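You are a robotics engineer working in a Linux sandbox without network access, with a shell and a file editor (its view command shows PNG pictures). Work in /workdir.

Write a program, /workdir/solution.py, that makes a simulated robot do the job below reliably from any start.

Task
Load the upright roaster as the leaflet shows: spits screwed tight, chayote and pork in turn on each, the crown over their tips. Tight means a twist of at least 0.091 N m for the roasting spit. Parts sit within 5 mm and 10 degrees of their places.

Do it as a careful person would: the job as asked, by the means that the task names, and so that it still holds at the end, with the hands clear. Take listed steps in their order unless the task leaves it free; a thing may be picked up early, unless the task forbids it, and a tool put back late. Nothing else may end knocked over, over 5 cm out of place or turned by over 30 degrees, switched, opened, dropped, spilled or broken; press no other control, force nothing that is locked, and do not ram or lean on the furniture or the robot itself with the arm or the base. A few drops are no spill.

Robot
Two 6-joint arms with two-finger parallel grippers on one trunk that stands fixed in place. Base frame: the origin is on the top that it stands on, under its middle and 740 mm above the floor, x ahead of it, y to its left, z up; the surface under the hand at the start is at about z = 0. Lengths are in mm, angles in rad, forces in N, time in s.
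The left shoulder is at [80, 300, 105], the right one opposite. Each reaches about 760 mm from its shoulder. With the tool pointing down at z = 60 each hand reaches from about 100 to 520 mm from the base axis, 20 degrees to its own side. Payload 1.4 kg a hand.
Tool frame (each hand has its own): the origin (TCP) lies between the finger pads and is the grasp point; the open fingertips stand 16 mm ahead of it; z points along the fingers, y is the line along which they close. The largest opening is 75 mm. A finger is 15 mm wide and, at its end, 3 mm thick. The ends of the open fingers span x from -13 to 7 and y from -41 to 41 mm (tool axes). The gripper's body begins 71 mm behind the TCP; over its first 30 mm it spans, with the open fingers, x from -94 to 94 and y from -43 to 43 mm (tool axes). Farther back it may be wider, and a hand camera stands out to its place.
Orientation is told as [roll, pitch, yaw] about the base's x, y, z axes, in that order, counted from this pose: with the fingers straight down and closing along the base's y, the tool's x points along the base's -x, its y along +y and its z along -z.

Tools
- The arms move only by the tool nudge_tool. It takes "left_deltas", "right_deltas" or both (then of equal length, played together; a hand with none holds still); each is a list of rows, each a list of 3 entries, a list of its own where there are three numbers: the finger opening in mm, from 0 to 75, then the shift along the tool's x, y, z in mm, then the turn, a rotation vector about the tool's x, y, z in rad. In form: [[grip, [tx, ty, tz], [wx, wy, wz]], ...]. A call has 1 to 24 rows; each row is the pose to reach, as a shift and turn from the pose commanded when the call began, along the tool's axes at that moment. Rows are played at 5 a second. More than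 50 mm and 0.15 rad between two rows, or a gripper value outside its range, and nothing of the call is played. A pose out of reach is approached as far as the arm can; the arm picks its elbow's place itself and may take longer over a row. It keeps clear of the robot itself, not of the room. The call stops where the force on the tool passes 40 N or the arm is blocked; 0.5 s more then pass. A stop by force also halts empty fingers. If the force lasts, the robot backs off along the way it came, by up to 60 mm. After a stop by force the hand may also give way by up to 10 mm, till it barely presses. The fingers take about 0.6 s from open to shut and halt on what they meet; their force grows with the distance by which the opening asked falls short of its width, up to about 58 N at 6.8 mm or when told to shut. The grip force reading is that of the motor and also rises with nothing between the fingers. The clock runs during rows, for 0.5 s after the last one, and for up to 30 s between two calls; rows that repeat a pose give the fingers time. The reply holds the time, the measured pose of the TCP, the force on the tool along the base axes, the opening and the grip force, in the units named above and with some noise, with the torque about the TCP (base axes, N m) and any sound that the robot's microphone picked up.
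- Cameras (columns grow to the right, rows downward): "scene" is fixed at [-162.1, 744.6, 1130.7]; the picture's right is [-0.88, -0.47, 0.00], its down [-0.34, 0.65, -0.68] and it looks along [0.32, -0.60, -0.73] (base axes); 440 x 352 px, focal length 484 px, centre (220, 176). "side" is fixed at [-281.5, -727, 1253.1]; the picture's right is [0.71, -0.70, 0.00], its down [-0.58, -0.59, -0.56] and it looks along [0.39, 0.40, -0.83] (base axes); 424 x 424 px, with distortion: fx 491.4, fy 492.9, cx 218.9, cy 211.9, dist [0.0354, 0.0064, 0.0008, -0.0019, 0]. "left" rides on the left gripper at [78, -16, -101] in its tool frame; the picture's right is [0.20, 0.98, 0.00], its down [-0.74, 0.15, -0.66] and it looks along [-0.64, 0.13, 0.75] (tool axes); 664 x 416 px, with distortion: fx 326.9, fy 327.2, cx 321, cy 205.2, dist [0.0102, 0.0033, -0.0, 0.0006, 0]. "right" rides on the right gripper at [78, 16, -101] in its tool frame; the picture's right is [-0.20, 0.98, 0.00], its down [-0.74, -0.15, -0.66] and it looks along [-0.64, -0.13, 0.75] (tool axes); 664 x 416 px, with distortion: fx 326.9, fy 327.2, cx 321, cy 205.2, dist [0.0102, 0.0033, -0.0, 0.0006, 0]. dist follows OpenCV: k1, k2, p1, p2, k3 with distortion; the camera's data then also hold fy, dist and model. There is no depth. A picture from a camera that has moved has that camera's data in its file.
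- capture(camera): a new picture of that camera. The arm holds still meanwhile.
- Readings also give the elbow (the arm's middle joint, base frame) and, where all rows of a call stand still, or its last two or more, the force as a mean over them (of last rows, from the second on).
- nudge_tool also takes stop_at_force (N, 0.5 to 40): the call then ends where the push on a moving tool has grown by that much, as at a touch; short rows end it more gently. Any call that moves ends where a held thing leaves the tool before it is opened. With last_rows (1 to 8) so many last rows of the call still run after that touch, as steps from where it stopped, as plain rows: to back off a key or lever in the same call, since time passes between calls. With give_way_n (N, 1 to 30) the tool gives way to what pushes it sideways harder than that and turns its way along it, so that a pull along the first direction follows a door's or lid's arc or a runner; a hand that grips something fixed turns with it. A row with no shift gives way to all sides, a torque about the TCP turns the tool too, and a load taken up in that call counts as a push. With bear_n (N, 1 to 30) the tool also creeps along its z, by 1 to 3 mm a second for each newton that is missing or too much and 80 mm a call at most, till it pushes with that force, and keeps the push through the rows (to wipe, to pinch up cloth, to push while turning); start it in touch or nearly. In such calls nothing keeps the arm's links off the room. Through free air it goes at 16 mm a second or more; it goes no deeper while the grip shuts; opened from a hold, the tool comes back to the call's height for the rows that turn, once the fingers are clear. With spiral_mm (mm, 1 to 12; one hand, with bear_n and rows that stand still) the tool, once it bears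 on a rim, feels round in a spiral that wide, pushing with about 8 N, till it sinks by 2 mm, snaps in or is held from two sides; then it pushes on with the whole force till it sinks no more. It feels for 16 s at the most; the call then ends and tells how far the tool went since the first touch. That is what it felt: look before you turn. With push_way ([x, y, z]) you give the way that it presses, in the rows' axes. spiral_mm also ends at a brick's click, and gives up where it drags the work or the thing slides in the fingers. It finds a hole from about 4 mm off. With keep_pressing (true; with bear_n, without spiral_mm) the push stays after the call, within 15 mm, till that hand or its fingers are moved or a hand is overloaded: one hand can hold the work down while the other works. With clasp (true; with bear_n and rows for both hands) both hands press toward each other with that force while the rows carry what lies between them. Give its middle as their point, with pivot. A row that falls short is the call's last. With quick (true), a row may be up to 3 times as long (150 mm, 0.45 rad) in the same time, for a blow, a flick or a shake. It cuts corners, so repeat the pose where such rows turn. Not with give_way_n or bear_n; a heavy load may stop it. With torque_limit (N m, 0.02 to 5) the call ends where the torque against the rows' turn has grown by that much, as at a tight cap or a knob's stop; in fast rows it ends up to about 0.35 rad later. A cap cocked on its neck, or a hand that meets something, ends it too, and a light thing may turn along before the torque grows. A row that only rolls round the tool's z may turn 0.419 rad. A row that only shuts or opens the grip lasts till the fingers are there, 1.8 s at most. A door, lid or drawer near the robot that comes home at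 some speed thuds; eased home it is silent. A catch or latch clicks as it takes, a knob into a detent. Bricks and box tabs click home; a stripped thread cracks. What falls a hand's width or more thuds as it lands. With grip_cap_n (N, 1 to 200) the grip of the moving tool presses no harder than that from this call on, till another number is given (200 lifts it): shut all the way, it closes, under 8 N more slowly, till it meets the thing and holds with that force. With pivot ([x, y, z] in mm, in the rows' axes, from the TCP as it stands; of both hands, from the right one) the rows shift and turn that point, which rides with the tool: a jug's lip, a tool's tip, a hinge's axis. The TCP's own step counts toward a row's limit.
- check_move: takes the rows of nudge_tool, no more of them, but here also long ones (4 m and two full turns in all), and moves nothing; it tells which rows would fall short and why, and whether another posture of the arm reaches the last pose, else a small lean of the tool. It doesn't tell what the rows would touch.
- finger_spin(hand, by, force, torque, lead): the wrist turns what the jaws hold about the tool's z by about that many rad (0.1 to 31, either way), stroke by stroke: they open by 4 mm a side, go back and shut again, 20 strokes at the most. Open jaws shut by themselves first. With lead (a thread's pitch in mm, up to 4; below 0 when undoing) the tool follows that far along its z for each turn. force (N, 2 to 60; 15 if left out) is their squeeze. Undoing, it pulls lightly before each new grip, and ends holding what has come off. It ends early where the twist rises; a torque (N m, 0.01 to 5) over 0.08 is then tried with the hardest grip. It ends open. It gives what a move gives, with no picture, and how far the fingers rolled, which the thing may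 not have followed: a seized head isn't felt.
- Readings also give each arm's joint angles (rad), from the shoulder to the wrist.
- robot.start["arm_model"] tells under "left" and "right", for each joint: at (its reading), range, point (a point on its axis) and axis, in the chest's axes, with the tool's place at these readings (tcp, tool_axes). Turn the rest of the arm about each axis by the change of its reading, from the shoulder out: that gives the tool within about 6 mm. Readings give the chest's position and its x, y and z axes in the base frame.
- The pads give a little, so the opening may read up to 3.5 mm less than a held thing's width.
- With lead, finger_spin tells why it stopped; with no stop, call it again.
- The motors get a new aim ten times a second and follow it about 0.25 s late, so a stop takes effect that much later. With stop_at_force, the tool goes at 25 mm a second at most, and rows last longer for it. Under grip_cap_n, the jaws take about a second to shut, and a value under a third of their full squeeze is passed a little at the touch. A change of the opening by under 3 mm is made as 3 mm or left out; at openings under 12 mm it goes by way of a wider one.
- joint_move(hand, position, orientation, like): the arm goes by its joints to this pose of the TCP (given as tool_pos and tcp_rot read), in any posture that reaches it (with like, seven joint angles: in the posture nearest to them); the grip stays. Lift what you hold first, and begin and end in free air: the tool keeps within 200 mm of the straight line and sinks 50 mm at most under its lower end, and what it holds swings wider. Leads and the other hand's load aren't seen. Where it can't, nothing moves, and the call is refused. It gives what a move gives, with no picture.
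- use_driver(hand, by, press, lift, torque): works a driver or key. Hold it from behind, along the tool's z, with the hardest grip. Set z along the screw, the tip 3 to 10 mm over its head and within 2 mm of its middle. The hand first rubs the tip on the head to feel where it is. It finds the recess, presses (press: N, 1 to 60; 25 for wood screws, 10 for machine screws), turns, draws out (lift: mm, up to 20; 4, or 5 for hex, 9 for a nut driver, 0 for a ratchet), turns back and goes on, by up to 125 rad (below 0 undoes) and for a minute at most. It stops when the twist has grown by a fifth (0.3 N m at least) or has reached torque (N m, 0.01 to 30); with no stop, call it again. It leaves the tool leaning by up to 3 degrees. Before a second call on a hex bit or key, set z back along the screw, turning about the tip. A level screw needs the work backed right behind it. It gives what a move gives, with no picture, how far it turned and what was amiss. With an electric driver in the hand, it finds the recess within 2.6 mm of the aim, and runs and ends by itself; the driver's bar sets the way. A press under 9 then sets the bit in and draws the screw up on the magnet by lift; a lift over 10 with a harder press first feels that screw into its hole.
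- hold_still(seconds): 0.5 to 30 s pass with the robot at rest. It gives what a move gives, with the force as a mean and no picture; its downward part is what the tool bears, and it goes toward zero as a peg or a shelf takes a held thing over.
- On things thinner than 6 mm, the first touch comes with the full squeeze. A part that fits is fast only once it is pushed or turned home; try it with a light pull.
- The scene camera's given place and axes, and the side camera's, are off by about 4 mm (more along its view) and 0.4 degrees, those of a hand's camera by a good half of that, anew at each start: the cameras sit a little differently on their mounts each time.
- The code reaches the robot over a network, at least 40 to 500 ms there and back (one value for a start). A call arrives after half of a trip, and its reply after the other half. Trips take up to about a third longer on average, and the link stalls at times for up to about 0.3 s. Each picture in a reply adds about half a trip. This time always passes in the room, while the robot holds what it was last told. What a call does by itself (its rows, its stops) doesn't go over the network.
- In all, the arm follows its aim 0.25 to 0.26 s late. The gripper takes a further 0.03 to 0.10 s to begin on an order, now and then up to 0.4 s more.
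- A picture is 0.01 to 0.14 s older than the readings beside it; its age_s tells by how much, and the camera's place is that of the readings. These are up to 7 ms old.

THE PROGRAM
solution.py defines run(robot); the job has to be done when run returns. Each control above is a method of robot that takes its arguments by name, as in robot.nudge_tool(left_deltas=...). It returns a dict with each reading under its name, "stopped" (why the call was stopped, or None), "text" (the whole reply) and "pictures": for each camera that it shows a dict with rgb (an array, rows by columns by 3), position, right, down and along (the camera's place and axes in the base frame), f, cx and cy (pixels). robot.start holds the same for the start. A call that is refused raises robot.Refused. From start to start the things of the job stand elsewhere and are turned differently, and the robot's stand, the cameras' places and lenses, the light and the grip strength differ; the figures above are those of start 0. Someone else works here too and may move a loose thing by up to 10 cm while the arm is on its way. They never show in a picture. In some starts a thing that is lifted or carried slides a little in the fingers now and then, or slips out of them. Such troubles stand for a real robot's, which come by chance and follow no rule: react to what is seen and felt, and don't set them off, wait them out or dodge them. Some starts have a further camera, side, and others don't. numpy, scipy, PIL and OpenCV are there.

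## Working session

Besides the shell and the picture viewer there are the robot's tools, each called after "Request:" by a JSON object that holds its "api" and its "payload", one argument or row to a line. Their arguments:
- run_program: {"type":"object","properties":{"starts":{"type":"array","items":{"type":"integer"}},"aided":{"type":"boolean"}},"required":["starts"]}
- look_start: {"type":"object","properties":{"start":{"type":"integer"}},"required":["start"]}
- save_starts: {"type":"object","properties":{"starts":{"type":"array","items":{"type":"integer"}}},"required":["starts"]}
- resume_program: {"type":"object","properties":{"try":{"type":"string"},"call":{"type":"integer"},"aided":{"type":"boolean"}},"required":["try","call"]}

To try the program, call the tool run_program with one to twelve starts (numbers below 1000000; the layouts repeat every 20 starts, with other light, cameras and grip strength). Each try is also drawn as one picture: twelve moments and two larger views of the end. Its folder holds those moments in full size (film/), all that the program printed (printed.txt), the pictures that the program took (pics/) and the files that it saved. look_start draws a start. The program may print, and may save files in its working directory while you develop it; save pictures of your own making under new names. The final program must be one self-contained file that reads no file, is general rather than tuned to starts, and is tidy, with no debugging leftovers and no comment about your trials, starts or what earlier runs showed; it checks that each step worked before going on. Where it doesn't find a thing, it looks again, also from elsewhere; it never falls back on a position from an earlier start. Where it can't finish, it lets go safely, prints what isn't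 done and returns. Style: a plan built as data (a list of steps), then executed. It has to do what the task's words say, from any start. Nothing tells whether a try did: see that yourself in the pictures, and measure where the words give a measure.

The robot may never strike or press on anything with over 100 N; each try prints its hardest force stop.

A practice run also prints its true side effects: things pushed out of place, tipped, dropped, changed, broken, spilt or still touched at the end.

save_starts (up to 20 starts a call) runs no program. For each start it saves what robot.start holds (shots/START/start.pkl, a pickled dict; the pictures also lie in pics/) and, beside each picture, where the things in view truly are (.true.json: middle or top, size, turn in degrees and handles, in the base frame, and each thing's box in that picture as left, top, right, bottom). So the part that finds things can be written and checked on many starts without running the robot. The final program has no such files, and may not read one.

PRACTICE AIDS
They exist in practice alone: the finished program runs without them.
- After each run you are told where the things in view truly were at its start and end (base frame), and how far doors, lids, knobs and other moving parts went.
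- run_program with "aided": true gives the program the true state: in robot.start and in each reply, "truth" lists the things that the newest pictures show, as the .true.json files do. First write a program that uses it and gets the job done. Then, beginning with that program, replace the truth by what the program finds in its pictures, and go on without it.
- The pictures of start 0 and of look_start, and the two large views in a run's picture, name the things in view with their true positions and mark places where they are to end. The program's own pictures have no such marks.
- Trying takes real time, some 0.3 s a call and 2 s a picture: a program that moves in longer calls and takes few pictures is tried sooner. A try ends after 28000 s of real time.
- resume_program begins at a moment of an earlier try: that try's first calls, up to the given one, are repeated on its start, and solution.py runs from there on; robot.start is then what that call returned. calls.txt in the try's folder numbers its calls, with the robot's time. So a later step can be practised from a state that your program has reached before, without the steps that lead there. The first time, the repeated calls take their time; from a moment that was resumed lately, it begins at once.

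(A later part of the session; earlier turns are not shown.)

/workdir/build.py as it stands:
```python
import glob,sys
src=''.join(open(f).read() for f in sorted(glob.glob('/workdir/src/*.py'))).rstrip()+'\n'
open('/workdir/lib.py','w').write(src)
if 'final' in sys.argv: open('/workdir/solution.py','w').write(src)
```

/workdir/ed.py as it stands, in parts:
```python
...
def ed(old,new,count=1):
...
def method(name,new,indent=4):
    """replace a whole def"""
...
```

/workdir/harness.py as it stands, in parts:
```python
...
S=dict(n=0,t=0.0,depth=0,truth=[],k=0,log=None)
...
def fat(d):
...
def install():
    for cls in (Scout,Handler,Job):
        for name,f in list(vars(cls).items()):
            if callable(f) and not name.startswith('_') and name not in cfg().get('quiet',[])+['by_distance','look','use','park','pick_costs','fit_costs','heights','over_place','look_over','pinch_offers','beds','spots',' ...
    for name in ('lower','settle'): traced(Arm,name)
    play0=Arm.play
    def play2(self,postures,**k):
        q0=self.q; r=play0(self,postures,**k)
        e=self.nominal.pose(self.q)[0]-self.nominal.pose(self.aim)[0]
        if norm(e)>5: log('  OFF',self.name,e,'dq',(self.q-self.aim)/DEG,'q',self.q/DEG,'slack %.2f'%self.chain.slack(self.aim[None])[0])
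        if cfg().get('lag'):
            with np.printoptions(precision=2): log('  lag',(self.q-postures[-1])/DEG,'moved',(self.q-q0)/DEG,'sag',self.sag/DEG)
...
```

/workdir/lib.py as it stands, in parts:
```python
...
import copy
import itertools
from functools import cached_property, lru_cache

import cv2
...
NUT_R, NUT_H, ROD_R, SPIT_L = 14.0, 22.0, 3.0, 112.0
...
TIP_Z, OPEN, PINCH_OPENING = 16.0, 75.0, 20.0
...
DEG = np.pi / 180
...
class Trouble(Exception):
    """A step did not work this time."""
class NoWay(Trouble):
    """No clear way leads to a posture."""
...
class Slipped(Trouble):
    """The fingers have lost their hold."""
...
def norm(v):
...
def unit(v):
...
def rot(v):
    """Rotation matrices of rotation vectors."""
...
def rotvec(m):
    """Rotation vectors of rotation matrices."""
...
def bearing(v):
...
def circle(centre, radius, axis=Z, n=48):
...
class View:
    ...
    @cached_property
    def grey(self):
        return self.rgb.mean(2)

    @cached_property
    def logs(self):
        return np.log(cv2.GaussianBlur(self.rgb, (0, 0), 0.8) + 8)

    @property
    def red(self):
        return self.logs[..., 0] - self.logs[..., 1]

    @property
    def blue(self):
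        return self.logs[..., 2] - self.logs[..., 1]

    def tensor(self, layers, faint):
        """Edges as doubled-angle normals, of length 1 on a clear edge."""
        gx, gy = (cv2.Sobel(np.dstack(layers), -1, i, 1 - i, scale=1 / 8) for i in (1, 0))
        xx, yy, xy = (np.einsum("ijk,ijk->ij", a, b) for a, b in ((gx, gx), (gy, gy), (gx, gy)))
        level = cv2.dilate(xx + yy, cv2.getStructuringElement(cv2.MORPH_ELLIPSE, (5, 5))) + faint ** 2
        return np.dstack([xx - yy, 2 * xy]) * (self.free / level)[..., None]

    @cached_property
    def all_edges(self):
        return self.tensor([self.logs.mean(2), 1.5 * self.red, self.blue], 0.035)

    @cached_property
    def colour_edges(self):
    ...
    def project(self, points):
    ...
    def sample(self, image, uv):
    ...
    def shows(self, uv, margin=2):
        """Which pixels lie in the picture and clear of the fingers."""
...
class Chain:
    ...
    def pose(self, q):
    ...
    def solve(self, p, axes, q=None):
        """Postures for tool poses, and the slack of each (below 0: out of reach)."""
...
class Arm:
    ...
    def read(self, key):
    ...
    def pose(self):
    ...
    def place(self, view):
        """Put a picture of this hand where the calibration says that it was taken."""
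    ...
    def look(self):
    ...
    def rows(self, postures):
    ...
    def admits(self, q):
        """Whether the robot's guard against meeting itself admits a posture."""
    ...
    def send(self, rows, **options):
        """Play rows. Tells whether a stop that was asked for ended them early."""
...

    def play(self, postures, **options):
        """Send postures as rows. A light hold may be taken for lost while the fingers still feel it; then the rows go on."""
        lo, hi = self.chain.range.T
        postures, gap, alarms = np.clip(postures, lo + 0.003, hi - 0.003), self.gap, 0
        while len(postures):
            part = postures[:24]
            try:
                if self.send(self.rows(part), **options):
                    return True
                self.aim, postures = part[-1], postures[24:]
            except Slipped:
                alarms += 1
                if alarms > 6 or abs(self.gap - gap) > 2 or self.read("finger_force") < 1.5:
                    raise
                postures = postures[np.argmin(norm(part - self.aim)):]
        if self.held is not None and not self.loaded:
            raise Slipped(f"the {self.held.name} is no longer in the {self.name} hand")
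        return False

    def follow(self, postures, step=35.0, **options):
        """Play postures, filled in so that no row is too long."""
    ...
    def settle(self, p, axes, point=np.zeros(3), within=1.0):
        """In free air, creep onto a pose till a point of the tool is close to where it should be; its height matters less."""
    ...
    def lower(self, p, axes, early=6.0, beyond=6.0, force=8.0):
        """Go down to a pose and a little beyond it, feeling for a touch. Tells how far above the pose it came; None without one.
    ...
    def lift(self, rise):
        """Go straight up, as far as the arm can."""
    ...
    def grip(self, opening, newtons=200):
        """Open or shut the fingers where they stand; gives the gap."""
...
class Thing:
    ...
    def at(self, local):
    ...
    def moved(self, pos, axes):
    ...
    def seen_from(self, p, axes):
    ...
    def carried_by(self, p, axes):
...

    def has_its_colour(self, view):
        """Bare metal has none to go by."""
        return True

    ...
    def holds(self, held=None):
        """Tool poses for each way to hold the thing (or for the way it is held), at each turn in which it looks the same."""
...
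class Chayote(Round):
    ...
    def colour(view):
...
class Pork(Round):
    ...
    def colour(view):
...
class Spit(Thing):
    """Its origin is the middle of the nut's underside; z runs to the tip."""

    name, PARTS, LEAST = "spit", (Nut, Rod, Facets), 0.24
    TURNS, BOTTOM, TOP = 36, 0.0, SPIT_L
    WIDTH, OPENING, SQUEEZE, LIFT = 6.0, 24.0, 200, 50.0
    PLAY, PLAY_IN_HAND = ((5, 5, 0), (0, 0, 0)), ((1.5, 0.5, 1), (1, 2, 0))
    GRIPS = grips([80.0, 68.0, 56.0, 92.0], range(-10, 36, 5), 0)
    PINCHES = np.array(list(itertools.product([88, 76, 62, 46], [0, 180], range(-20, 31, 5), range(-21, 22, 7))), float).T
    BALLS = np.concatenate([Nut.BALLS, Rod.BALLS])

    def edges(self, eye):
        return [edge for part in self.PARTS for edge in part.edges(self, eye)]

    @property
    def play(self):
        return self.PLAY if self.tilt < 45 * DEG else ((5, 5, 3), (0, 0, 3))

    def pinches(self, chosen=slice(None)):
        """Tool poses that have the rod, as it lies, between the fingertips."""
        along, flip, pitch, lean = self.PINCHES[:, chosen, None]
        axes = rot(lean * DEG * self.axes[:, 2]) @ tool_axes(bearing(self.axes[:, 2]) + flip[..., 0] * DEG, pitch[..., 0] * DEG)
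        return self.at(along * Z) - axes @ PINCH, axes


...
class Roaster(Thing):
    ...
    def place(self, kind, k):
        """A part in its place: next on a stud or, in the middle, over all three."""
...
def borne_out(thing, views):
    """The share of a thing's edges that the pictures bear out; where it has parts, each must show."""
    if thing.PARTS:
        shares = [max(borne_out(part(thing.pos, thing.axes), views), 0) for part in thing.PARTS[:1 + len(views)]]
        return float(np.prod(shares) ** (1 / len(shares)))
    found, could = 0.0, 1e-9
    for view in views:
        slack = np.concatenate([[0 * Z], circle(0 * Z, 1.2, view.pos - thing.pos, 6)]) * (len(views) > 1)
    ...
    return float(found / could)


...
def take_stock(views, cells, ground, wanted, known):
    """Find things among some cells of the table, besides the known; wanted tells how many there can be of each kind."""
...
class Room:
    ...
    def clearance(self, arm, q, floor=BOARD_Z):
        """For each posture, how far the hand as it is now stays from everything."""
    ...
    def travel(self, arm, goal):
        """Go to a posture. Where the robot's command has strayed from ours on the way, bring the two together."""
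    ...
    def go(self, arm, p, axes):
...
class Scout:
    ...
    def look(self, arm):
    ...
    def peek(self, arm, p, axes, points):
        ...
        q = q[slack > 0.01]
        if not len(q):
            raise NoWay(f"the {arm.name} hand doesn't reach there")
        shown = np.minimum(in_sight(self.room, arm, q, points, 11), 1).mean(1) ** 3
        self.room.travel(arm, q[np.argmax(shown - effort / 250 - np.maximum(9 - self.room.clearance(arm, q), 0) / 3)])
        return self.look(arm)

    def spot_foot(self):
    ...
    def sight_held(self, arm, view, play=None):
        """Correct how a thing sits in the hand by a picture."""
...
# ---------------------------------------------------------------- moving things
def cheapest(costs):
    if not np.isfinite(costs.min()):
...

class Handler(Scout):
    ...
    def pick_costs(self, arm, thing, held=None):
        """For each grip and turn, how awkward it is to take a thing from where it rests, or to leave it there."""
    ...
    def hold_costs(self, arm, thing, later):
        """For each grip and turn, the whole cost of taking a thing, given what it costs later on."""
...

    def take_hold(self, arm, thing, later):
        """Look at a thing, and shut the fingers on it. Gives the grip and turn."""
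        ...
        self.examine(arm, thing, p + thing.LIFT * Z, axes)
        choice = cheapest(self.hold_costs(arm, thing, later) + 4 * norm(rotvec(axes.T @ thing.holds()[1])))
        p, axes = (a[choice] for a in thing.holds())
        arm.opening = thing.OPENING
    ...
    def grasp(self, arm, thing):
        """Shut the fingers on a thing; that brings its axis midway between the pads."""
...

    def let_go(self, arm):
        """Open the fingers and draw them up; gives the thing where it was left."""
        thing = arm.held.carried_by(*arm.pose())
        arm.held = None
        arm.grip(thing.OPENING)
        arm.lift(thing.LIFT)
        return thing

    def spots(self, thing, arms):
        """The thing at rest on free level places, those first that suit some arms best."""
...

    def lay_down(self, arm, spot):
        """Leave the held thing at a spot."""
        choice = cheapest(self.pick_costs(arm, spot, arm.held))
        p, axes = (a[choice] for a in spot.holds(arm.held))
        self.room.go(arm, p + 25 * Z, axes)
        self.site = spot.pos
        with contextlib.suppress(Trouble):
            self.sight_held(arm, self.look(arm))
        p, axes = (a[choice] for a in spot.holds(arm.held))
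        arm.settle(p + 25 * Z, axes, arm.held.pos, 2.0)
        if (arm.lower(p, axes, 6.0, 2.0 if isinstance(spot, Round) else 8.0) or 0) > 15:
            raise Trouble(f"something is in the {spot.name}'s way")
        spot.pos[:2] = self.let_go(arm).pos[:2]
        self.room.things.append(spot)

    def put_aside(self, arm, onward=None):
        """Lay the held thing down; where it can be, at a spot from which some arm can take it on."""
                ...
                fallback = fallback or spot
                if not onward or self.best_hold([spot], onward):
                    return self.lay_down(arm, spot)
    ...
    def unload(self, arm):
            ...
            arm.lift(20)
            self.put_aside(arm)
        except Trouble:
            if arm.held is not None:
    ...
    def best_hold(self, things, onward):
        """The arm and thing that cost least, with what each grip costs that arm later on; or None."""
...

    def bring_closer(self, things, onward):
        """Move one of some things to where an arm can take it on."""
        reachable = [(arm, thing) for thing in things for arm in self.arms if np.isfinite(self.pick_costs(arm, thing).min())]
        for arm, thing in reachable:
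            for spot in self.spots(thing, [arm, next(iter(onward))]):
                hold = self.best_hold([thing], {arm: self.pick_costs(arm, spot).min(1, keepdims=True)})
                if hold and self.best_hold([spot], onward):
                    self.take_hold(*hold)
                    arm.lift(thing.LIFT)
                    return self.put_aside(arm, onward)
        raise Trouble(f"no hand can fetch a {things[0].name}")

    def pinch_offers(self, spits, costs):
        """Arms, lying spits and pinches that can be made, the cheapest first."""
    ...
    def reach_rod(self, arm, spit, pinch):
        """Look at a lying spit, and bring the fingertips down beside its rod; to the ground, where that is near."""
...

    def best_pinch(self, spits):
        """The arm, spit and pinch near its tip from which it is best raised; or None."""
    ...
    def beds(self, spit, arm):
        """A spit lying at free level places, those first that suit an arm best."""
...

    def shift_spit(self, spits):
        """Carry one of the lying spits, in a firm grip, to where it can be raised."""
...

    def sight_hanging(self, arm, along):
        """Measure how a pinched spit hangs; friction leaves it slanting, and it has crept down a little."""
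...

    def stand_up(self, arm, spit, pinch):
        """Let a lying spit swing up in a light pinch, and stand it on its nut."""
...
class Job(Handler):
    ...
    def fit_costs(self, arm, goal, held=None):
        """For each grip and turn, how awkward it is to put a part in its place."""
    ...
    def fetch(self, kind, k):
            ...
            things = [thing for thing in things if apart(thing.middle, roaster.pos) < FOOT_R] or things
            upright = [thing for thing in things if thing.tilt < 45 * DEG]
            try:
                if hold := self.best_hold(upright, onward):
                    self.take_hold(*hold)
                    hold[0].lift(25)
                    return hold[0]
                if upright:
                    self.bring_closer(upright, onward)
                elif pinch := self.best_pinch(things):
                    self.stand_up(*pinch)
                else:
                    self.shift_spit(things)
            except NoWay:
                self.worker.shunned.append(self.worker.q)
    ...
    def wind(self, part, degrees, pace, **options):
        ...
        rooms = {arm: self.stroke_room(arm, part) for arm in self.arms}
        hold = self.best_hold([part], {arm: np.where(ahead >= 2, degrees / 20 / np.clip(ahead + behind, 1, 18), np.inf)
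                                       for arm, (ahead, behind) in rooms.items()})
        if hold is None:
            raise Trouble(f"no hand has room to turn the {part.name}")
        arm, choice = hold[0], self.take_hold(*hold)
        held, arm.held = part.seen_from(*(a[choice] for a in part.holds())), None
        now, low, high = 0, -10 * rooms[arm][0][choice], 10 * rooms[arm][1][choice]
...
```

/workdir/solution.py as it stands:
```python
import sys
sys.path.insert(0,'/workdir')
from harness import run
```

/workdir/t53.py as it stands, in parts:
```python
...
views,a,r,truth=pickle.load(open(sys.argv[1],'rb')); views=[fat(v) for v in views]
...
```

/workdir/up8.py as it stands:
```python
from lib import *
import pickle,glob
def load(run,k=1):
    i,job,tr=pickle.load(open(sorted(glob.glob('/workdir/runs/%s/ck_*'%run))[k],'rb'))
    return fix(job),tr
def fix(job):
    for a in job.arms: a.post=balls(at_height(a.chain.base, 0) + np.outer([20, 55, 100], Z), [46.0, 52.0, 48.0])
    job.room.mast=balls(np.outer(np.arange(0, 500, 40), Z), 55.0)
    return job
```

```bash
cd /workdir && cp -r src src_ctx7 && python3 - <<'E'
from ed import *
ed("PINCHES = np.array(list(itertools.product([88, 76, 62, 46], [0, 180], range(-20, 31, 5), range(-21, 22, 7))), float).T",
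   "PINCHES = np.array(list(itertools.product([92, 80, 66, 46], [0, 180], range(-30, 41, 5), range(-21, 22, 7))), float).T\n    STEEPEST, ROCK = 62 * DEG, 17 * DEG")
ed('''    def pinches(self, chosen=slice(None)):''','''    @property
    def lean(self):
        """How far a held spit still leans when the hand has swung it as near to upright as it can."""
        return max(np.pi - self.tilt - self.STEEPEST, 0.0)

    def righted(self):
        if self.lean > self.ROCK:
            return self
        hinge = unit(np.cross(Z, self.axes[:, 2]))
        edge, turn = self.pos + NUT_R * np.cross(self.axes[:, 2], hinge), rot(self.lean * hinge)
        return self.moved(edge + turn @ (self.pos - edge), turn @ self.axes)

    def pinches(self, chosen=slice(None)):''')
ed('''    def has_its_colour(self, view):
        """Bare metal''','''    def righted(self):
        """How a held thing comes to stand between the fingers, when it is let go on the ground."""
        return self

    def has_its_colour(self, view):
        """Bare metal''')
method('let_go','''
    def let_go(self, arm):
        """Open the fingers and draw them up; gives the thing where it was left."""
        thing = arm.held.righted().carried_by(*arm.pose())
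        arm.held = None
        arm.grip(thing.OPENING)
        arm.lift(thing.LIFT)
        return thing
''')
method('lay_down','''
    def lay_down(self, arm, spot):
        """Leave the held thing at a spot."""
        choice = cheapest(self.pick_costs(arm, spot, arm.held.righted()))
        p, axes = (a[choice] for a in spot.holds(arm.held.righted()))
        self.room.go(arm, p + 25 * Z, axes)
        self.site = spot.pos
        with contextlib.suppress(Trouble):
            self.sight_held(arm, self.look(arm))
        p, axes = (a[choice] for a in spot.holds(arm.held.righted()))
        arm.settle(p + 25 * Z, axes, arm.held.pos, 2.0)
        if (arm.lower(p, axes, 8.0, 2.0 if isinstance(spot, Round) else 12.0, 6.0) or 0) > 15:
            raise Trouble(f"something is in the {spot.name}'s way")
        spot.pos[:2] = self.let_go(arm).pos[:2]
        self.room.things.append(spot)
''')
method('put_aside','''
    def best_spot(self, arm, thing, held, onward):
        """Where an arm best leaves a thing that it holds so, and what that costs; dear if no arm can take it on from there."""
        lying, offers = isinstance(held, Spit) and held.lean > Spit.ROCK, [(np.inf, None)]
        for rank, spot in enumerate(self.beds(thing, arm) if lying else self.spots(thing, [arm, *onward][:2])):
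            cost = self.pick_costs(arm, spot, held.righted()).min() + rank / 4
            if cost < min(offers, key=first)[0]:
                sequels = self.pinch_offers([spot], True) if lying else self.hold_offers([spot], onward)
                offers.append((cost + min([DEAR] + [offer[0] for offer in sequels]) * bool(onward), spot))
            if len(offers) > 4 and min(offers, key=first)[0] < DEAR:
                break
        return min(offers, key=first)

    def put_aside(self, arm, onward):
        """Lay the held thing down; where it can be, at a spot from which some arm can take it on."""
        _, spot = self.best_spot(arm, arm.held.carried_by(*arm.pose()), arm.held, onward)
        if spot is None:
            raise Trouble(f"there is no free place for the {arm.held.name}")
        self.lay_down(arm, spot)
''')
ed("            self.put_aside(arm)\n        except Trouble:","            self.put_aside(arm, {})\n        except Trouble:")
method('best_hold','''
    def hold_offers(self, things, onward):
        """Costs with the arm and thing that can be had for them, given what each grip costs each arm later on; cheapest first."""
        offers = [(self.hold_costs(arm, thing, later).min(), arm, thing, later) for arm, later in onward.items() for thing in things]
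        return sorted((offer for offer in offers if np.isfinite(offer[0])), key=first)
''')
method('bring_closer','''
    def bring_closer(self, things, onward):
        """Move one of some things to where an arm can take it on. Tells whether there was a way."""
        for _, arm, thing, _ in self.hold_offers(things, dict.fromkeys(self.arms, 0.0)):
            for spot in self.spots(thing, [arm, next(iter(onward))]):
                later = self.pick_costs(arm, spot).min(1, keepdims=True)
                if self.hold_offers([thing], {arm: later}) and self.hold_offers([spot], onward):
                    self.take_hold(arm, thing, later)
                    arm.lift(thing.LIFT)
                    self.put_aside(arm, onward)
                    return True
        return False
''')
method('pinch_offers','''
    def pinch_offers(self, spits, to_stand):
        """Costs with the arm, lying spit and pinch that can be had for them, cheapest first; to stand it up, or only to move it."""
        offers, (along, _, pitch, roll) = [], Spit.PINCHES
        for spit, arm in itertools.product(spits, self.arms):
            lean = np.arccos(-spit.pinches()[1][..., 2] @ spit.axes[:, 2]) - Spit.STEEPEST
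            chosen = np.nonzero((lean < Spit.ROCK) == to_stand)[0]
            ease = np.maximum(lean / (7 * DEG), 0) ** 2 + ((along - 82) / 10) ** 2 if to_stand else (pitch / 18) ** 2 + np.abs(along - 60) / 20
            costs = (ease + (roll / 7) ** 2)[chosen] + spit.doubt + self.room.costs(arm, *spit.pinches(chosen), (0, 30), PINCH_OPENING, [spit])
            offers += [(costs[i], arm, spit, chosen[i]) for i in np.argsort(costs)[:12] if np.isfinite(costs[i])]
        return sorted(offers, key=first)
''')
for m in ('raising','best_pinch','shift_spit','pinch','sight_hanging'): method(m,'')
method('stand_up','''
    def stand_up(self, spits, onward):
        """Stand one of some lying spits on its nut or, failing that, lay it where this can be done. Tells whether there was a way."""
        for to_stand in (True, False):
            for _, arm, spit, pinch in self.pinch_offers(spits, to_stand)[::2]:
                if self.best_spot(arm, spit, spit.seen_from(*spit.pinches(pinch)), onward)[0] < DEAR * (1 + to_stand):
                    self.reach_rod(arm, spit, pinch)
                    self.grasp(arm, spit)
                    arm.lift(40)
                    self.put_aside(arm, onward)
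                    return True
        return False
''')
ed('''                if hold := self.best_hold(upright, onward):
                    self.take_hold(*hold)
                    hold[0].lift(25)
                    return hold[0]
                if upright:
                    self.bring_closer(upright, onward)
                elif pinch := self.best_pinch(things):
                    self.stand_up(*pinch)
                else:
                    self.shift_spit(things)
''','''                for _, arm, thing, later in self.hold_offers(upright, onward):
                    self.take_hold(arm, thing, later)
                    arm.lift(25)
                    return arm
                if not (self.bring_closer(upright, onward) or self.stand_up([thing for thing in things if thing not in upright], onward)):
                    raise Trouble(f"no hand can fetch a {kind.name}")
''')
ed('''        hold = self.best_hold([part], {arm: np.where(ahead >= 2, degrees / 20 / np.clip(ahead + behind, 1, 18), np.inf)
                                       for arm, (ahead, behind) in rooms.items()})
        if hold is None:
            raise Trouble(f"no hand has room to turn the {part.name}")
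        arm, choice = hold[0], self.take_hold(*hold)
''','''        offers = self.hold_offers([part], {arm: np.where(ahead >= 2, degrees / 20 / np.clip(ahead + behind, 1, 18), np.inf)
                                           for arm, (ahead, behind) in rooms.items()})
        if not offers:
            raise Trouble(f"no hand has room to turn the {part.name}")
        _, arm, _, later = offers[0]
        choice = self.take_hold(arm, part, later)
''')
ed('''def cheapest(costs):''','''DEAR = 100.0
first = operator.itemgetter(0)


def cheapest(costs):''')
ed("import itertools\n","import itertools\nimport operator\n")
ed('''        choice = cheapest(self.hold_costs(arm, thing, later) + 4 * norm(rotvec(axes.T @ thing.holds()[1])))
''','''        choice = self.admitted(arm, self.hold_costs(arm, thing, later) + 4 * norm(rotvec(axes.T @ thing.holds()[1])), *thing.holds())
''')
ed('''    def take_hold(self, arm, thing, later):''','''    def admitted(self, arm, costs, p, axes):
        """The cheapest of some tool poses that the robot's guard admits, with a little to spare."""
        for _ in range(20):
            choice = cheapest(costs)
            q = arm.chain.solve(p[choice] + 4 * unit(arm.chain.base - p[choice]) - 4 * Z, axes[choice])[0]
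            if arm.admits(q):
                return choice
            costs[choice] = np.inf
        raise NoWay("every grip is too close to the robot")

    def take_hold(self, arm, thing, later):''')
method('play','''
    def play(self, postures, **options):
        """Send postures as rows. A light hold may be taken for lost while the fingers still feel it; then the rows go on."""
        lo, hi = self.chain.range.T
        postures, alarms = np.clip(postures, lo + 0.003, hi - 0.003), 0
        while len(postures):
            part = postures[:24]
            try:
                if self.send(self.rows(part), **options):
                    return True
                self.aim, postures = part[-1], postures[24:]
            except Slipped:
                alarms += 1
                if alarms > 6 or not self.loaded:
                    raise
                postures = postures[np.argmin(norm(part - self.aim)):]
        if self.held is not None and not self.loaded:
            raise Slipped(f"the {self.held.name} is no longer in the {self.name} hand")
        return False
''')
ed('''        self.room.travel(arm, q[np.argmax(shown - effort / 250 - np.maximum(9 - self.room.clearance(arm, q), 0) / 3)])
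        return self.look(arm)
''','''        for i in np.argsort(effort / 250 + np.maximum(9 - self.room.clearance(arm, q), 0) / 3 - shown)[:4]:
            with contextlib.suppress(NoWay):
                self.room.travel(arm, q[i])
                return self.look(arm)
        raise NoWay(f"the {arm.name} hand gets no view")
''')
ed('''        if not len(q):
            raise NoWay(f"the {arm.name} hand doesn't reach there")
        shown''','''        if not len(q):
            raise NoWay(f"the {arm.name} hand doesn't reach there")
        shown''')
E
grep -n "first" src/*.py | grep -v "key=first" | cut -c1-140; sed -i "s/'raising',/'hold_offers','admitted',/" harness.py; python3 build.py; cat > t59.py <<'E'
from up8 import *
import time
for s in range(60,68):
    job,tr=load('046_start%d'%s); room=job.room
    onward={arm: job.fit_costs(arm, room.roaster.place(Spit,0)).min(1,keepdims=True) for arm in job.arms}
    onward=dict(sorted([i for i in onward.items() if np.isfinite(i[1].min())], key=lambda i:i[1].min()))
    for sp in [t for t in room.things if type(t) is Spit]:
        t0=time.time(); r='-'
        for to in (True,False):
            o=job.pinch_offers([sp],to)
            if o:
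                c,arm,_,k=o[0]; held=sp.seen_from(*sp.pinches(k)); b=job.best_spot(arm,sp,held,onward)
                r='%s %s %.1f %s lean %.0f spot %.1f %s'%(to,arm.name,c,Spit.PINCHES[:,k],held.lean/DEG,b[0],b[1].pos.round() if b[1] else None); break
        print(s,sp.pos.round(),'%.0f'%(bearing(sp.axes[:,2])/DEG),r,'%.1fs'%(time.time()-t0))
E
python3 t59.py
```

```text
src/b_view.py:140:    """The connected patches of a mask, largest first."""
src/c_arm.py:94:        """About how many radians postures stay from the joints' ends, from full stretch and from the first axis."""
src/d_foot.py:116:def calibrate(arm, sightings, foot, first):
src/d_foot.py:119:    The first arm tells where the dish is; the second is placed so that it agrees.
src/d_foot.py:134:    yaw = yaw if first else yaw + wrap(bearing(foot.axes[:, 0]) - yaw, 120 * DEG)
src/d_foot.py:135:    sigma = np.concatenate([np.array([1.5, 1, 1, 3, 2, 3, 1, 1]) * DEG, [2.5, 2.5, 3] if first else [15, 15, 3],
src/d_foot.py:136:                            [2.0] * 3, [0.2 * DEG] * 3, [50, 50, 1] if first else [0.05, 0.05, 1e-4]])
src/d_foot.py:151:    return Roaster(x[17:19], x[19]) if first else foot, float(np.sqrt(np.mean(np.minimum(r ** 2, 25))))
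src/d_parts.py:235:    """The foot with what has been put on it. Its origin is on the table; the first stud lies along x."""
src/f_cal.py:36:def tour(postures, first):
src/f_cal.py:38:    left, way = list(postures), [first]
src/g_job.py:81:    def calibrate(self, arm, first):
src/g_job.py:104:        self.room.roaster, misfit = calibrate(arm, sightings, foot, first)
src/g_job.py:196:first = operator.itemgetter(0)
src/g_job.py:268:        """The thing at rest on free level places, those first that suit some arms best."""
src/g_job.py:324:        """Costs with the arm and thing that can be had for them, given what each grip costs each arm later on; cheapest fi
src/g_job.py:341:        """Costs with the arm, lying spit and pinch that can be had for them, cheapest first; to stand it up, or only to mo
src/g_job.py:367:        """A spit lying at free level places, those first that suit an arm best."""
src/g_job.py:406:        """Get a part into a hand that can put it in its place; first of all one that has strayed into the dish."""
src/g_job.py:449:        """Set a spit's nut on its stud. A touch on the stud's top first tells how far down the nut is held."""
src/g_job.py:515:        def sweep(first, last, step, **options):
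src/g_job.py:516:            angles = np.linspace(first, last, 2 + int(abs(last - first) / step))[1:]
60 [381. 339.  16.] -111 True left 1.8 [ 80. 180.  30.   0.] lean 0 spot 4.4 [370. 260.  10.] 1.9s
60 [445. 238.  27.] 10 False left 1.4 [66.  0.  5.  0.] lean 41 spot 2.5 [285.  90.  25.] 0.6s
60 [501.  83.  26.] -85 True right 4.5 [ 92. 180.  40.   7.] lean 1 spot 2.8 [150.  -0.   0.] 1.8s
61 [405. 355.  25.] 12 False left 1.6 [46.  0.  5.  0.] lean 38 spot 3.1 [370. 276.  25.] 0.6s
61 [334. 417.  26.] -10 True left 9.2 [ 80.   0. -20.   7.] lean 15 spot 2.6 [190.   6.   0.] 2.0s
61 [479. 101.  17.] -72 True right 2.4 [ 80. 180.  35.   7.] lean 0 spot 2.8 [ 310. -114.    0.] 2.0s
62 [321. 315.  25.] 21 True left 16.3 [ 66.   0. -20. -14.] lean 15 spot 2.9 [370. 335.  10.] 1.8s
62 [397. 473.  25.] 169 True left 6.5 [ 66. 180.  40.   7.] lean 0 spot 3.5 [350. 455.  10.] 1.7s
62 [369. 271.  25.] -22 False left 1.3 [66.  0.  0.  0.] lean 34 spot 3.2 [235.  35.  15.] 0.7s
63 [311. 294.  26.] 23 True left 6.7 [ 80.   0. -20.   0.] lean 13 spot 3.5 [370. 293.  10.] 1.8s
63 [401. 161.  26.] 24 True left 23.5 [ 46.   0. -20. -14.] lean 15 spot 4.1 [350. 133.  10.] 1.8s
63 [504. 108.  27.] -109 True right 1.6 [ 80. 180.  35.   0.] lean 6 spot 3.7 [170.  33.   0.] 2.1s
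64 [350. 346.  26.] 22 False left 1.2 [66.  0.  0.  0.] lean 34 spot 2.9 [365. 366.  25.] 0.9s
64 [371. 183.  14.] 14 False left 1.7 [66.  0.  0.  0.] lean 28 spot 3.5 [370. 245.  25.] 0.6s
65 [416. 155.  23.] 112 True left 2.3 [ 80. 180.  35.   0.] lean 0 spot 3.2 [370. 187.  10.] 1.8s
65 [510. 394.  28.] -57 False left 1.8 [66.  0. 10.  0.] lean 51 spot 5.3 [224.  37.  15.] 0.7s
66 [427. 207.  24.] 150 True left 1.2 [ 80. 180.  35.   0.] lean 0 spot 3.2 [370. 220.  10.] 1.7s
66 [469. 276.  26.] 151 True left 1.3 [ 80. 180.  35.   0.] lean 0 spot 3.2 [390. 280.  10.] 1.7s
66 [358.  87.  25.] 118 True left 1.4 [ 80. 180.  35.   0.] lean 0 spot 3.6 [350. 140.  10.] 1.8s
67 [479. 207.  29.] 48 True left 29.5 [ 46.   0. -25. -21.] lean 14 spot 3.3 [390. 246.  10.] 1.8s
67 [510. 184.  25.] -131 True right 2.5 [ 92. 180.  35.   0.] lean 0 spot 2.9 [170.   6.   0.] 2.1s
67 [483.  19.  17.] 151 True left 2.0 [ 80. 180.  30.   0.] lean 0 spot 3.8 [350. 146.  10.] 1.9sTraceback (most recent call last):
  File "<stdin>", line 164, in <module>
  File "/workdir/ed.py", line 13, in method
    assert len(hits)==1 and len(hits[0][1])==1,(name,hits)
           ^^^^^^^^^^^^^^^^^^^^^^^^^^^^^^^^^^^
AssertionError: ('play', [('/workdir/src/c_arm.py', [<re.Match object; span=(10772, 11702), match='    def play(self, postures, **options):\n       >]), ('/workdir/src/d_parts.py', [<re.Match object; span=(4107, 4223), match='    def play(self):\n        """How far off its p>, <re.Match object; span=(7654, 7752), match='    def play(self):\n        return self.PLAY if >])])
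```

```bash
cd /workdir && sed -i 's/key=first/key=cost_of/g; s/^first = operator/cost_of = operator/' src/g_job.py && python3 - <<'E'
from ed import *
ed('''        postures, gap, alarms = np.clip(postures, lo + 0.003, hi - 0.003), self.gap, 0''','''        postures, alarms = np.clip(postures, lo + 0.003, hi - 0.003), 0''')
ed('''if alarms > 6 or abs(self.gap - gap) > 2 or self.read("finger_force") < 1.5:''','''if alarms > 6 or not self.loaded:''')
ed('''        self.room.travel(arm, q[np.argmax(shown - effort / 250 - np.maximum(9 - self.room.clearance(arm, q), 0) / 3)])
        return self.look(arm)
''','''        for i in np.argsort(effort / 250 + np.maximum(9 - self.room.clearance(arm, q), 0) / 3 - shown)[:4]:
            with contextlib.suppress(NoWay):
                self.room.travel(arm, q[i])
                return self.look(arm)
        raise NoWay(f"the {arm.name} hand gets no view")
''')
ed('''        for to_stand in (True, False):
            for _, arm, spit, pinch in self.pinch_offers(spits, to_stand)[::2]:
                if self.best_spot(arm, spit, spit.seen_from(*spit.pinches(pinch)), onward)[0] < DEAR * (1 + to_stand):
                    self.reach_rod(arm, spit, pinch)
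                    self.grasp(arm, spit)
                    arm.lift(40)
                    self.put_aside(arm, onward)
                    return True
        return False
''','''        for _, arm, spit, pinch in sorted(self.pinch_offers(spits, True) + self.pinch_offers(spits, False), key=cost_of)[::2]:
            if self.best_spot(arm, spit, spit.seen_from(*spit.pinches(pinch)), onward)[0] < DEAR:
                self.reach_rod(arm, spit, pinch)
                self.grasp(arm, spit)
                arm.lift(40)
                self.put_aside(arm, onward)
                return True
        return False
''')
ed("if to_stand else (pitch / 18) ** 2 + np.abs(along - 60) / 20","if to_stand else 7 + (pitch / 18) ** 2 + np.abs(along - 60) / 20")
E
python3 build.py; cat t53.py; ls runs/046_start62/stock* runs/046_start66/stock*; grep -E "stock.*spit" runs/046_start62/log.txt | tail; grep -E "stock.*spit" runs/046_start66/log.txt | tail
```

```text
from harness import *
from ds import sheet
import lib
views,a,r,truth=pickle.load(open(sys.argv[1],'rb')); views=[fat(v) for v in views]
c=np.array([float(x) for x in sys.argv[2:4]]+[20.])
rf=lib.refit; F=[]
def refit2(t,v,w,*k):
    x=rf(t,v,w,*k)
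    if apart(x.middle,c)<70: F.append(x); print(desc(t),'->',desc(x),'%.2f'%x.share,'overlap %.1f'%min(between(x.balls(),o.balls()) for o in a[3]),[round(borne_out(p(x.pos,x.axes),best_views(x,v,5)),2) for p in x.PARTS])
    return x
lib.refit=refit2
take_stock(views,*a)
x=max(F,key=lambda t:t.share) if F else Spit(c)
ims=[crop(v,c,85,260,[(drawn(x,v),(0,0,255))]) for v in best_views(x,views,5)]
sheet(ims,5)
runs/046_start62/stock_0139.pkl
runs/046_start62/stock_0302.pkl
runs/046_start62/stock_0467.pkl
runs/046_start62/stock_0513.pkl
runs/046_start62/stock_0563.pkl
runs/046_start62/stock_0611.pkl
runs/046_start62/stock_0660.pkl
runs/046_start62/stock_0713.pkl
runs/046_start66/stock_0091.pkl
runs/046_start66/stock_0123.pkl
runs/046_start66/stock_0175.pkl
runs/046_start66/stock_0215.pkl
runs/046_start66/stock_0424.pkl
runs/046_start66/stock_0472.pkl
runs/046_start66/stock_0544.pkl
runs/046_start66/stock_0583.pkl
runs/046_start66/stock_0719.pkl
runs/046_start66/stock_0755.pkl
runs/046_start66/stock_0800.pkl
runs/046_start66/stock_0847.pkl
runs/046_start66/stock_0894.pkl
runs/046_start66/stock_0938.pkl
 256.4   stock spit@[321.4 315.2  25.4] tilt97 yaw21 share 0.45 vs truth [ 2.2 -0.6 -1.2] tilt97 yaw81
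 256.4   stock spit@[396.8 473.5  25.4] tilt102 yaw169 share 0.44 vs truth [ 2.9  2.7 -1. ] tilt103 yaw128
 256.4   stock spit@[369.1 270.7  25.4] tilt96 yaw-22 share 0.42 
 375.8    stock spit@[374.9  98.7  23.7] tilt97 yaw120 share 0.46 vs truth [-29.5 -24.   -3.6] tilt97 yaw-175
 375.8    stock spit@[380.3 230.8  25.3] tilt97 yaw-90 share 0.42 vs truth [ 3.   4.2 -1.9] tilt97 yaw-175
 814.3    stock spit@[325.8 110.1  25.6] tilt96 yaw38 share 0.47 
 814.3    stock spit@[362.5 223.9  25.5] tilt96 yaw89 share 0.42 vs truth [2.5 3.6 0.1] tilt97 yaw3
 896.0    stock spit@[364.6 181.   23.1] tilt95 yaw89 share 0.39 vs truth [ 3.8  3.7 -1.7] tilt97 yaw9
 896.0    stock spit@[331.3  97.1  10.7] tilt89 yaw45 share 0.32 
1018.1    stock spit@[326.8 111.   24.6] tilt95 yaw38 share 0.49 
1018.1    stock spit@[393.3 286.8  27.8] tilt97 yaw-122 share 0.42 vs truth [3.8 5.6 1.3] tilt97 yaw152
1084.1    stock spit@[264.   68.9   0. ] tilt0 yaw0 share 0.24 
1378.2    stock spit@[389.4 331.5  28.9] tilt96 yaw-67 share 0.45 vs truth [2.  5.2 3.1] tilt97 yaw-145
```

```bash
cd /workdir && python3 t53.py runs/046_start62/stock_0302.pkl 322 294; cp v/a.png v/b.png;  python3 t53.py runs/046_start62/stock_0467.pkl 322 294; cp v/a.png v/c.png; python3 t53.py runs/046_start66/stock_0894.pkl 354 367; python3 -c "
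import cv2,numpy as np
I=[cv2.imread('v/%s.png'%n) for n in 'bca']; w=max(i.shape[1] for i in I)
cv2.imwrite('v/a.png',np.vstack([np.pad(i,((0,0),(0,w-i.shape[1]),(0,0))) for i in I]))"
```

```text
chayo@[258.9 271.8  15. ] tilt0 yaw0 -> chayo@[259.2 271.8  20.4] tilt2 yaw-0 0.55 overlap 31.9 []
spit@[321.9 295.8  10. ] tilt0 yaw0 -> spit@[323.2 294.   10. ] tilt0 yaw0 0.00 overlap 105.3 [0.46, 0.44, -0.02]
chayo@[256.  271.5  15. ] tilt0 yaw0 -> chayo@[257.3 271.3  14.4] tilt11 yaw0 0.54 overlap 141.3 []
spit@[322.  295.5  10. ] tilt0 yaw0 -> spit@[320.2 295.7  10. ] tilt0 yaw0 0.13 overlap 145.0 [0.44, 0.45, 0.01]
chayo@[295.  347.5  15. ] tilt0 yaw0 -> chayo@[294.9 347.6  19.4] tilt3 yaw-0 0.57 overlap 281.9 []
spit@[358.  371.5  10. ] tilt0 yaw0 -> spit@[355.1 372.4  10. ] tilt0 yaw0 0.00 overlap 311.3 [0.38, 0.55, -0.05]
```

View /workdir/v/a.png

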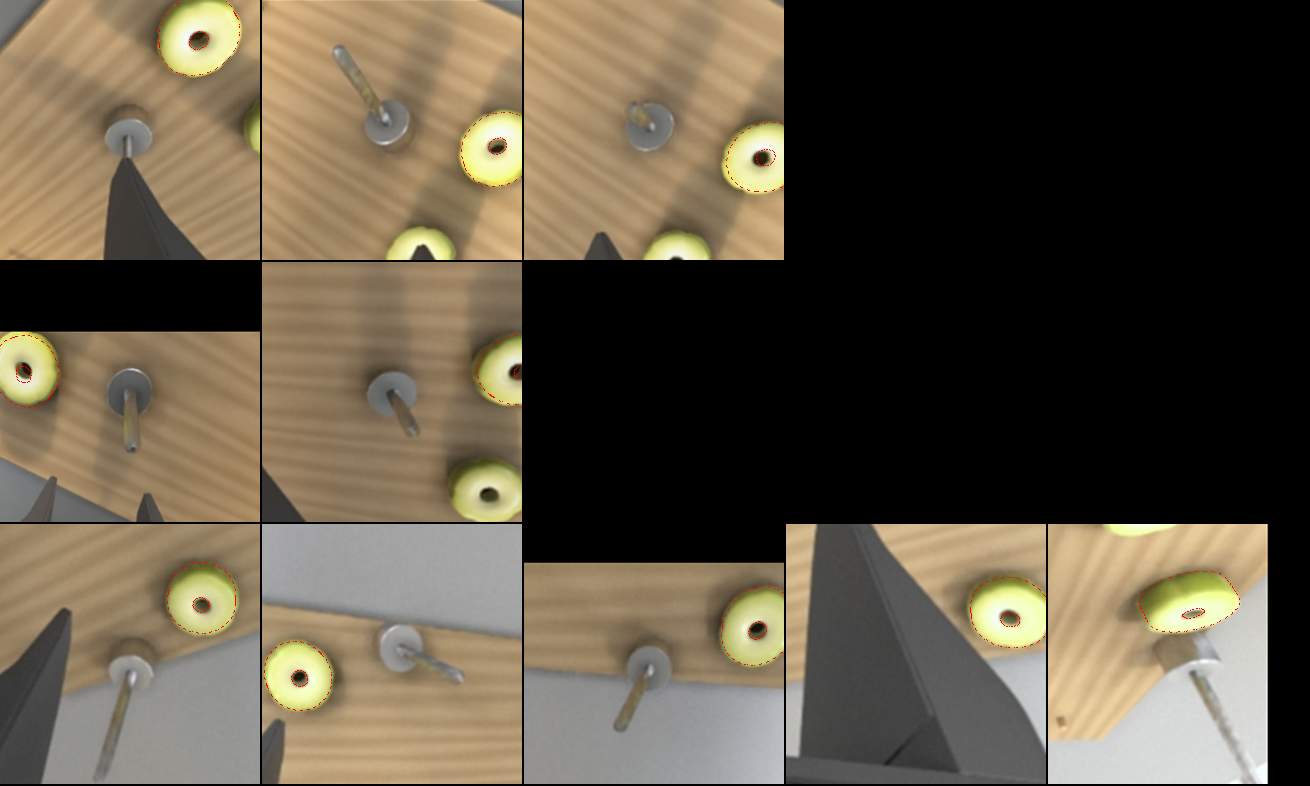

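```bash
cd /workdir && python3 - <<'E'
from ed import *
ed('''        shares = [max(borne_out(part(thing.pos, thing.axes), views), 0) for part in thing.PARTS[:1 + len(views)]]
''','''        parts = thing.PARTS if len(views) > 1 and not thing.upright else thing.PARTS[:2]
        shares = [max(borne_out(part(thing.pos, thing.axes), views), 0) for part in parts]
''')
ed('''    def righted(self):
        """How a held thing''','''    @property
    def upright(self):
        return self.tilt < 45 * DEG

    def righted(self):
        """How a held thing''')
ed("self.PLAY if self.tilt < 45 * DEG else","self.PLAY if self.upright else")
ed("upright = [thing for thing in things if thing.tilt < 45 * DEG]","upright = [thing for thing in things if thing.upright]")
E
python3 build.py; cat > t60.py <<'E'
from harness import *
import lib
for f in sys.argv[1:]:
    views,a,r,truth=pickle.load(open(f,'rb')); views=[fat(v) for v in views]; S['truth']=truth
    a=list(a); a[2]={**a[2],Spit:max(a[2][Spit],5)}
    o=take_stock(views,*a)
    print(f[5:],len(views),' | '.join('%s %s %.2f'%('UP' if t.upright else 'ly',t.pos.round(),t.share) for t in o if type(t) is Spit),flush=True)
E
(python3 t60.py $(ls runs/046_start6[0-3]/stock_* | awk -F/ '{c[$2]++; if(c[$2]<=4)print}') > v/o1.txt & python3 t60.py $(ls runs/046_start6[4-7]/stock_* | awk -F/ '{c[$2]++; if(c[$2]<=4)print}') > v/o2.txt; wait); cat v/o1.txt v/o2.txt | cut -c5-
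```

```text
start60/stock_0097.pkl 42 ly [381. 339.  16.] 0.42 | ly [445. 238.  27.] 0.37 | ly [501.  83.  26.] 0.34
start60/stock_0179.pkl 5 ly [245. -17.  13.] 0.28
start60/stock_0309.pkl 4 ly [456. 295.  29.] 0.44
start60/stock_0448.pkl 4 ly [502.  77.  26.] 0.39 | ly [336. -46.  32.] 0.24
start61/stock_0092.pkl 42 ly [405. 355.  25.] 0.40 | ly [334. 417.  26.] 0.36 | ly [479. 101.  17.] 0.34
start61/stock_0236.pkl 4 ly [435. 111.  13.] 0.42
start61/stock_0405.pkl 5 ly [449. 337.  27.] 0.49
start61/stock_0442.pkl 4 ly [414. 379.  26.] 0.41
start62/stock_0139.pkl 41 ly [321. 315.  25.] 0.45 | ly [397. 473.  25.] 0.44 | ly [369. 271.  25.] 0.42
start62/stock_0302.pkl 5 UP [323. 294.  10.] 0.45
start62/stock_0467.pkl 24 UP [320. 296.  10.] 0.45
start62/stock_0513.pkl 22 UP [324. 294.  10.] 0.45
start63/stock_0094.pkl 43 ly [311. 294.  26.] 0.45 | ly [401. 161.  26.] 0.41 | ly [504. 108.  27.] 0.38
start63/stock_0160.pkl 4 ly [510.  48.  15.] 0.25
start63/stock_0300.pkl 5 ly [391. 172.  25.] 0.41 | ly [508. 108.  26.] 0.40
start63/stock_0456.pkl 5 ly [199.  33.  17.] 0.37
start64/stock_0095.pkl 44 ly [350. 346.  26.] 0.41 | ly [371. 183.  14.] 0.38 | ly [497. 338.  28.] 0.31
start64/stock_0360.pkl 22 ly [500. 338.  24.] 0.31 | ly [544. 268.  14.] 0.27
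start64/stock_0398.pkl 4 ly [403. 326.  28.] 0.40
start64/stock_0617.pkl 5 
start65/stock_0094.pkl 43 ly [416. 155.  23.] 0.38 | ly [510. 394.  28.] 0.33
start65/stock_0128.pkl 5 ly [426. 145.  24.] 0.42 | ly [526.  62.   6.] 0.24
start65/stock_0156.pkl 5 ly [513. 396.  25.] 0.30
start65/stock_0197.pkl 4 ly [414.  70.  14.] 0.35 | ly [277.  59.  18.] 0.24
start66/stock_0091.pkl 42 ly [427. 207.  24.] 0.46 | ly [469. 276.  26.] 0.44 | ly [358.  87.  25.] 0.44
start66/stock_0123.pkl 4 ly [391. 190.  26.] 0.44 | ly [473. 277.  26.] 0.41 | ly [357.  90.  27.] 0.34 | ly [371.  88.  19.] 0.29
start66/stock_0175.pkl 5 ly [388. 191.  29.] 0.45 | ly [373. 100.  29.] 0.40
start66/stock_0215.pkl 5 ly [471. 277.  24.] 0.46 | ly [375.  99.  24.] 0.46 | ly [380. 231.  25.] 0.42
start67/stock_0093.pkl 42 ly [479. 207.  29.] 0.38 | ly [510. 184.  25.] 0.36 | ly [483.  19.  17.] 0.32
start67/stock_0130.pkl 4 ly [413.  97.  28.] 0.41
start67/stock_0284.pkl 4 ly [509. 186.  28.] 0.46 | ly [440. 176.  27.] 0.45
start67/stock_0489.pkl 5 ly [292.  43.  13.] 0.34 | ly [235.  75.  23.] 0.26
```

```bash
cd /workdir && grep -n -E "=== step 1[2-5]|fit .*chayo|rests_in_place|TROUBLE" runs/046_start60/log.txt | tail -32 | cut -c1-190
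```

```text
1572:1521.7  < rests_in_place True cpu0.4
1573:1521.7 === step 14 put a chayote round on spit 2 (layer 3) call 750
1587:1530.2      fit fits/753_084_chayo chayo@[231.7 294.6  15.2] tilt20 yaw-0 moved [-0.8  1.2  0. ] turn [0. 0. 0.] share 0.62 vs truth [ 2.7  5.6 -0.8] tilt22 yaw98
1610:1548.0    fit fits/763_085_chayo chayo@[ 310.2 -109.7  155.6] tilt1 yaw-146 moved [-0.   0.5  1. ] turn [-0.7  0.1 -0. ] share 0.52 vs truth [ 3.2  1.3 -0.4] tilt0 yaw-51
1620:1554.3   fit fits/766_087_chayo chayo@[ 310.5 -105.5  112.5] tilt2 yaw-146 moved [-0.1  0.5 -0. ] turn [-1.9 -1.1 -0. ] share 0.49 vs truth [3.5 2.5 0.5] tilt2 yaw-51
1627:1561.1  > rests_in_place left chayo@[ 311.1 -106.4   72.5] tilt0 yaw4
1631:1562.5   fit fits/771_088_chayo chayo@[ 308.4 -103.1   77.1] tilt0 yaw4 moved [-2.7  3.3  4.6] turn [0. 0. 0.] share 0.64 vs truth [0.4 3.9 4.1] tilt0 yaw-52
1635:1564.4   fit fits/773_089_chayo chayo@[ 307.4 -103.4   77.9] tilt0 yaw4 moved [-3.8  3.1  5.4] turn [0. 0. 0.] share 0.62 vs truth [-0.6  3.6  4.9] tilt0 yaw-52
1639:1566.2   fit fits/775_090_chayo chayo@[ 308.2 -106.    76.3] tilt0 yaw4 moved [-2.9  0.4  3.8] turn [0. 0. 0.] share 0.48 vs truth [0.2 1.  3.3] tilt0 yaw-52
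1640:1566.2  < rests_in_place False cpu0.9
1642:1566.2 < slip_on TROUBLE the chayote round isn't in its place
1676:1621.8      fit fits/802_091_chayo chayo@[294.5 260.6  18.5] tilt0 yaw-0 moved [-1.1 -2.5  0. ] turn [0. 0. 0.] share 0.63 vs truth [ 2.5  1.6 -0.5] tilt0 yaw-178
1701:1640.3    fit fits/814_092_chayo chayo@[ 307.9 -105.9  149.5] tilt0 yaw19 moved [ 0.3  1.4 -0.3] turn [-0.4  0.   0. ] share 0.51 vs truth [2.9 2.1 1.5] tilt1 yaw-160
1722:1655.4   fit fits/828_094_chayo chayo@[ 309.7 -107.4  114.2] tilt4 yaw19 moved [-0.2  0.2  0.3] turn [-3.9 -0.4 -0. ] share 0.52 vs truth [1.7 1.6 1.2] tilt3 yaw-158
1730:1661.9  > rests_in_place left chayo@[ 310.9 -107.5   72.5] tilt0 yaw4
1734:1663.3   fit fits/834_095_chayo chayo@[ 312.3 -109.8   81.9] tilt0 yaw4 moved [ 1.4 -2.2  9.4] turn [0. 0. 0.] share 0.29 vs truth [ 3.3  0.2 -8.1] tilt0 yaw-158
1738:1665.2   fit fits/836_096_chayo chayo@[ 310.4 -110.8   84.5] tilt0 yaw4 moved [-0.5 -3.2 12. ] turn [0. 0. 0.] share 0.38 vs truth [ 1.4 -0.8 -5.5] tilt0 yaw-158
1742:1666.9   fit fits/838_097_chayo chayo@[ 311.5 -110.3   84.1] tilt0 yaw4 moved [ 0.6 -2.7 11.6] turn [0. 0. 0.] share 0.35 vs truth [ 2.5 -0.3 -5.9] tilt0 yaw-158
1743:1666.9  < rests_in_place False cpu0.9
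1745:1666.9 < slip_on TROUBLE the chayote round isn't in its place
1805:1782.3   < loose TROUBLE no chayote round is to be seen
1806:1782.3  < fetch TROUBLE no chayote round is to be seen
1807:1782.3 < slip_on TROUBLE no chayote round is to be seen
1847:1859.9   < loose TROUBLE no chayote round is to be seen
1848:1859.9  < fetch TROUBLE no chayote round is to be seen
1849:1859.9 < slip_on TROUBLE no chayote round is to be seen
1894:1942.0   < bring_closer TROUBLE no hand can fetch a chayote round
1895:1942.0  < fetch TROUBLE no hand can fetch a chayote round
1896:1942.0 < slip_on TROUBLE no hand can fetch a chayote round
1904:1942.0   < bring_closer TROUBLE no hand can fetch a chayote round
1905:1942.0  < fetch TROUBLE no hand can fetch a chayote round
1906:1942.0 < slip_on TROUBLE no hand can fetch a chayote round
```

```bash
cd /workdir && python3 fits.py 046_start60 753 840 220 6 chayo; python3 - <<'E'
from harness import *
import glob
for f in sorted(glob.glob('runs/046_start60/fits/77*chayo.pkl')):
    t,v,w,a,k,r,tr=pickle.load(open(f,'rb')); v=fat(v); uv=v.project(r.at(circle(r.TOP*Z,13)))
    print(v.gain,v.shows(uv).sum(),v.sample(np.float32(r.colour(v)),uv)[v.shows(uv)].sum(),np.median(v.sample(v.raw,uv),0),np.median(v.sample(v.red,uv)),np.median(v.sample(v.blue,uv)))
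E
```

```text
12
[1. 1. 1.] 48 12.22168 [238.  240.  202.5] -0.038022198 -0.1299505
[1. 1. 1.] 48 20.948242 [245. 247. 194.] -0.03680069 -0.19594795
[1. 1. 1.] 48 13.602539 [239.  241.  204.5] -0.038151328 -0.12649347
```

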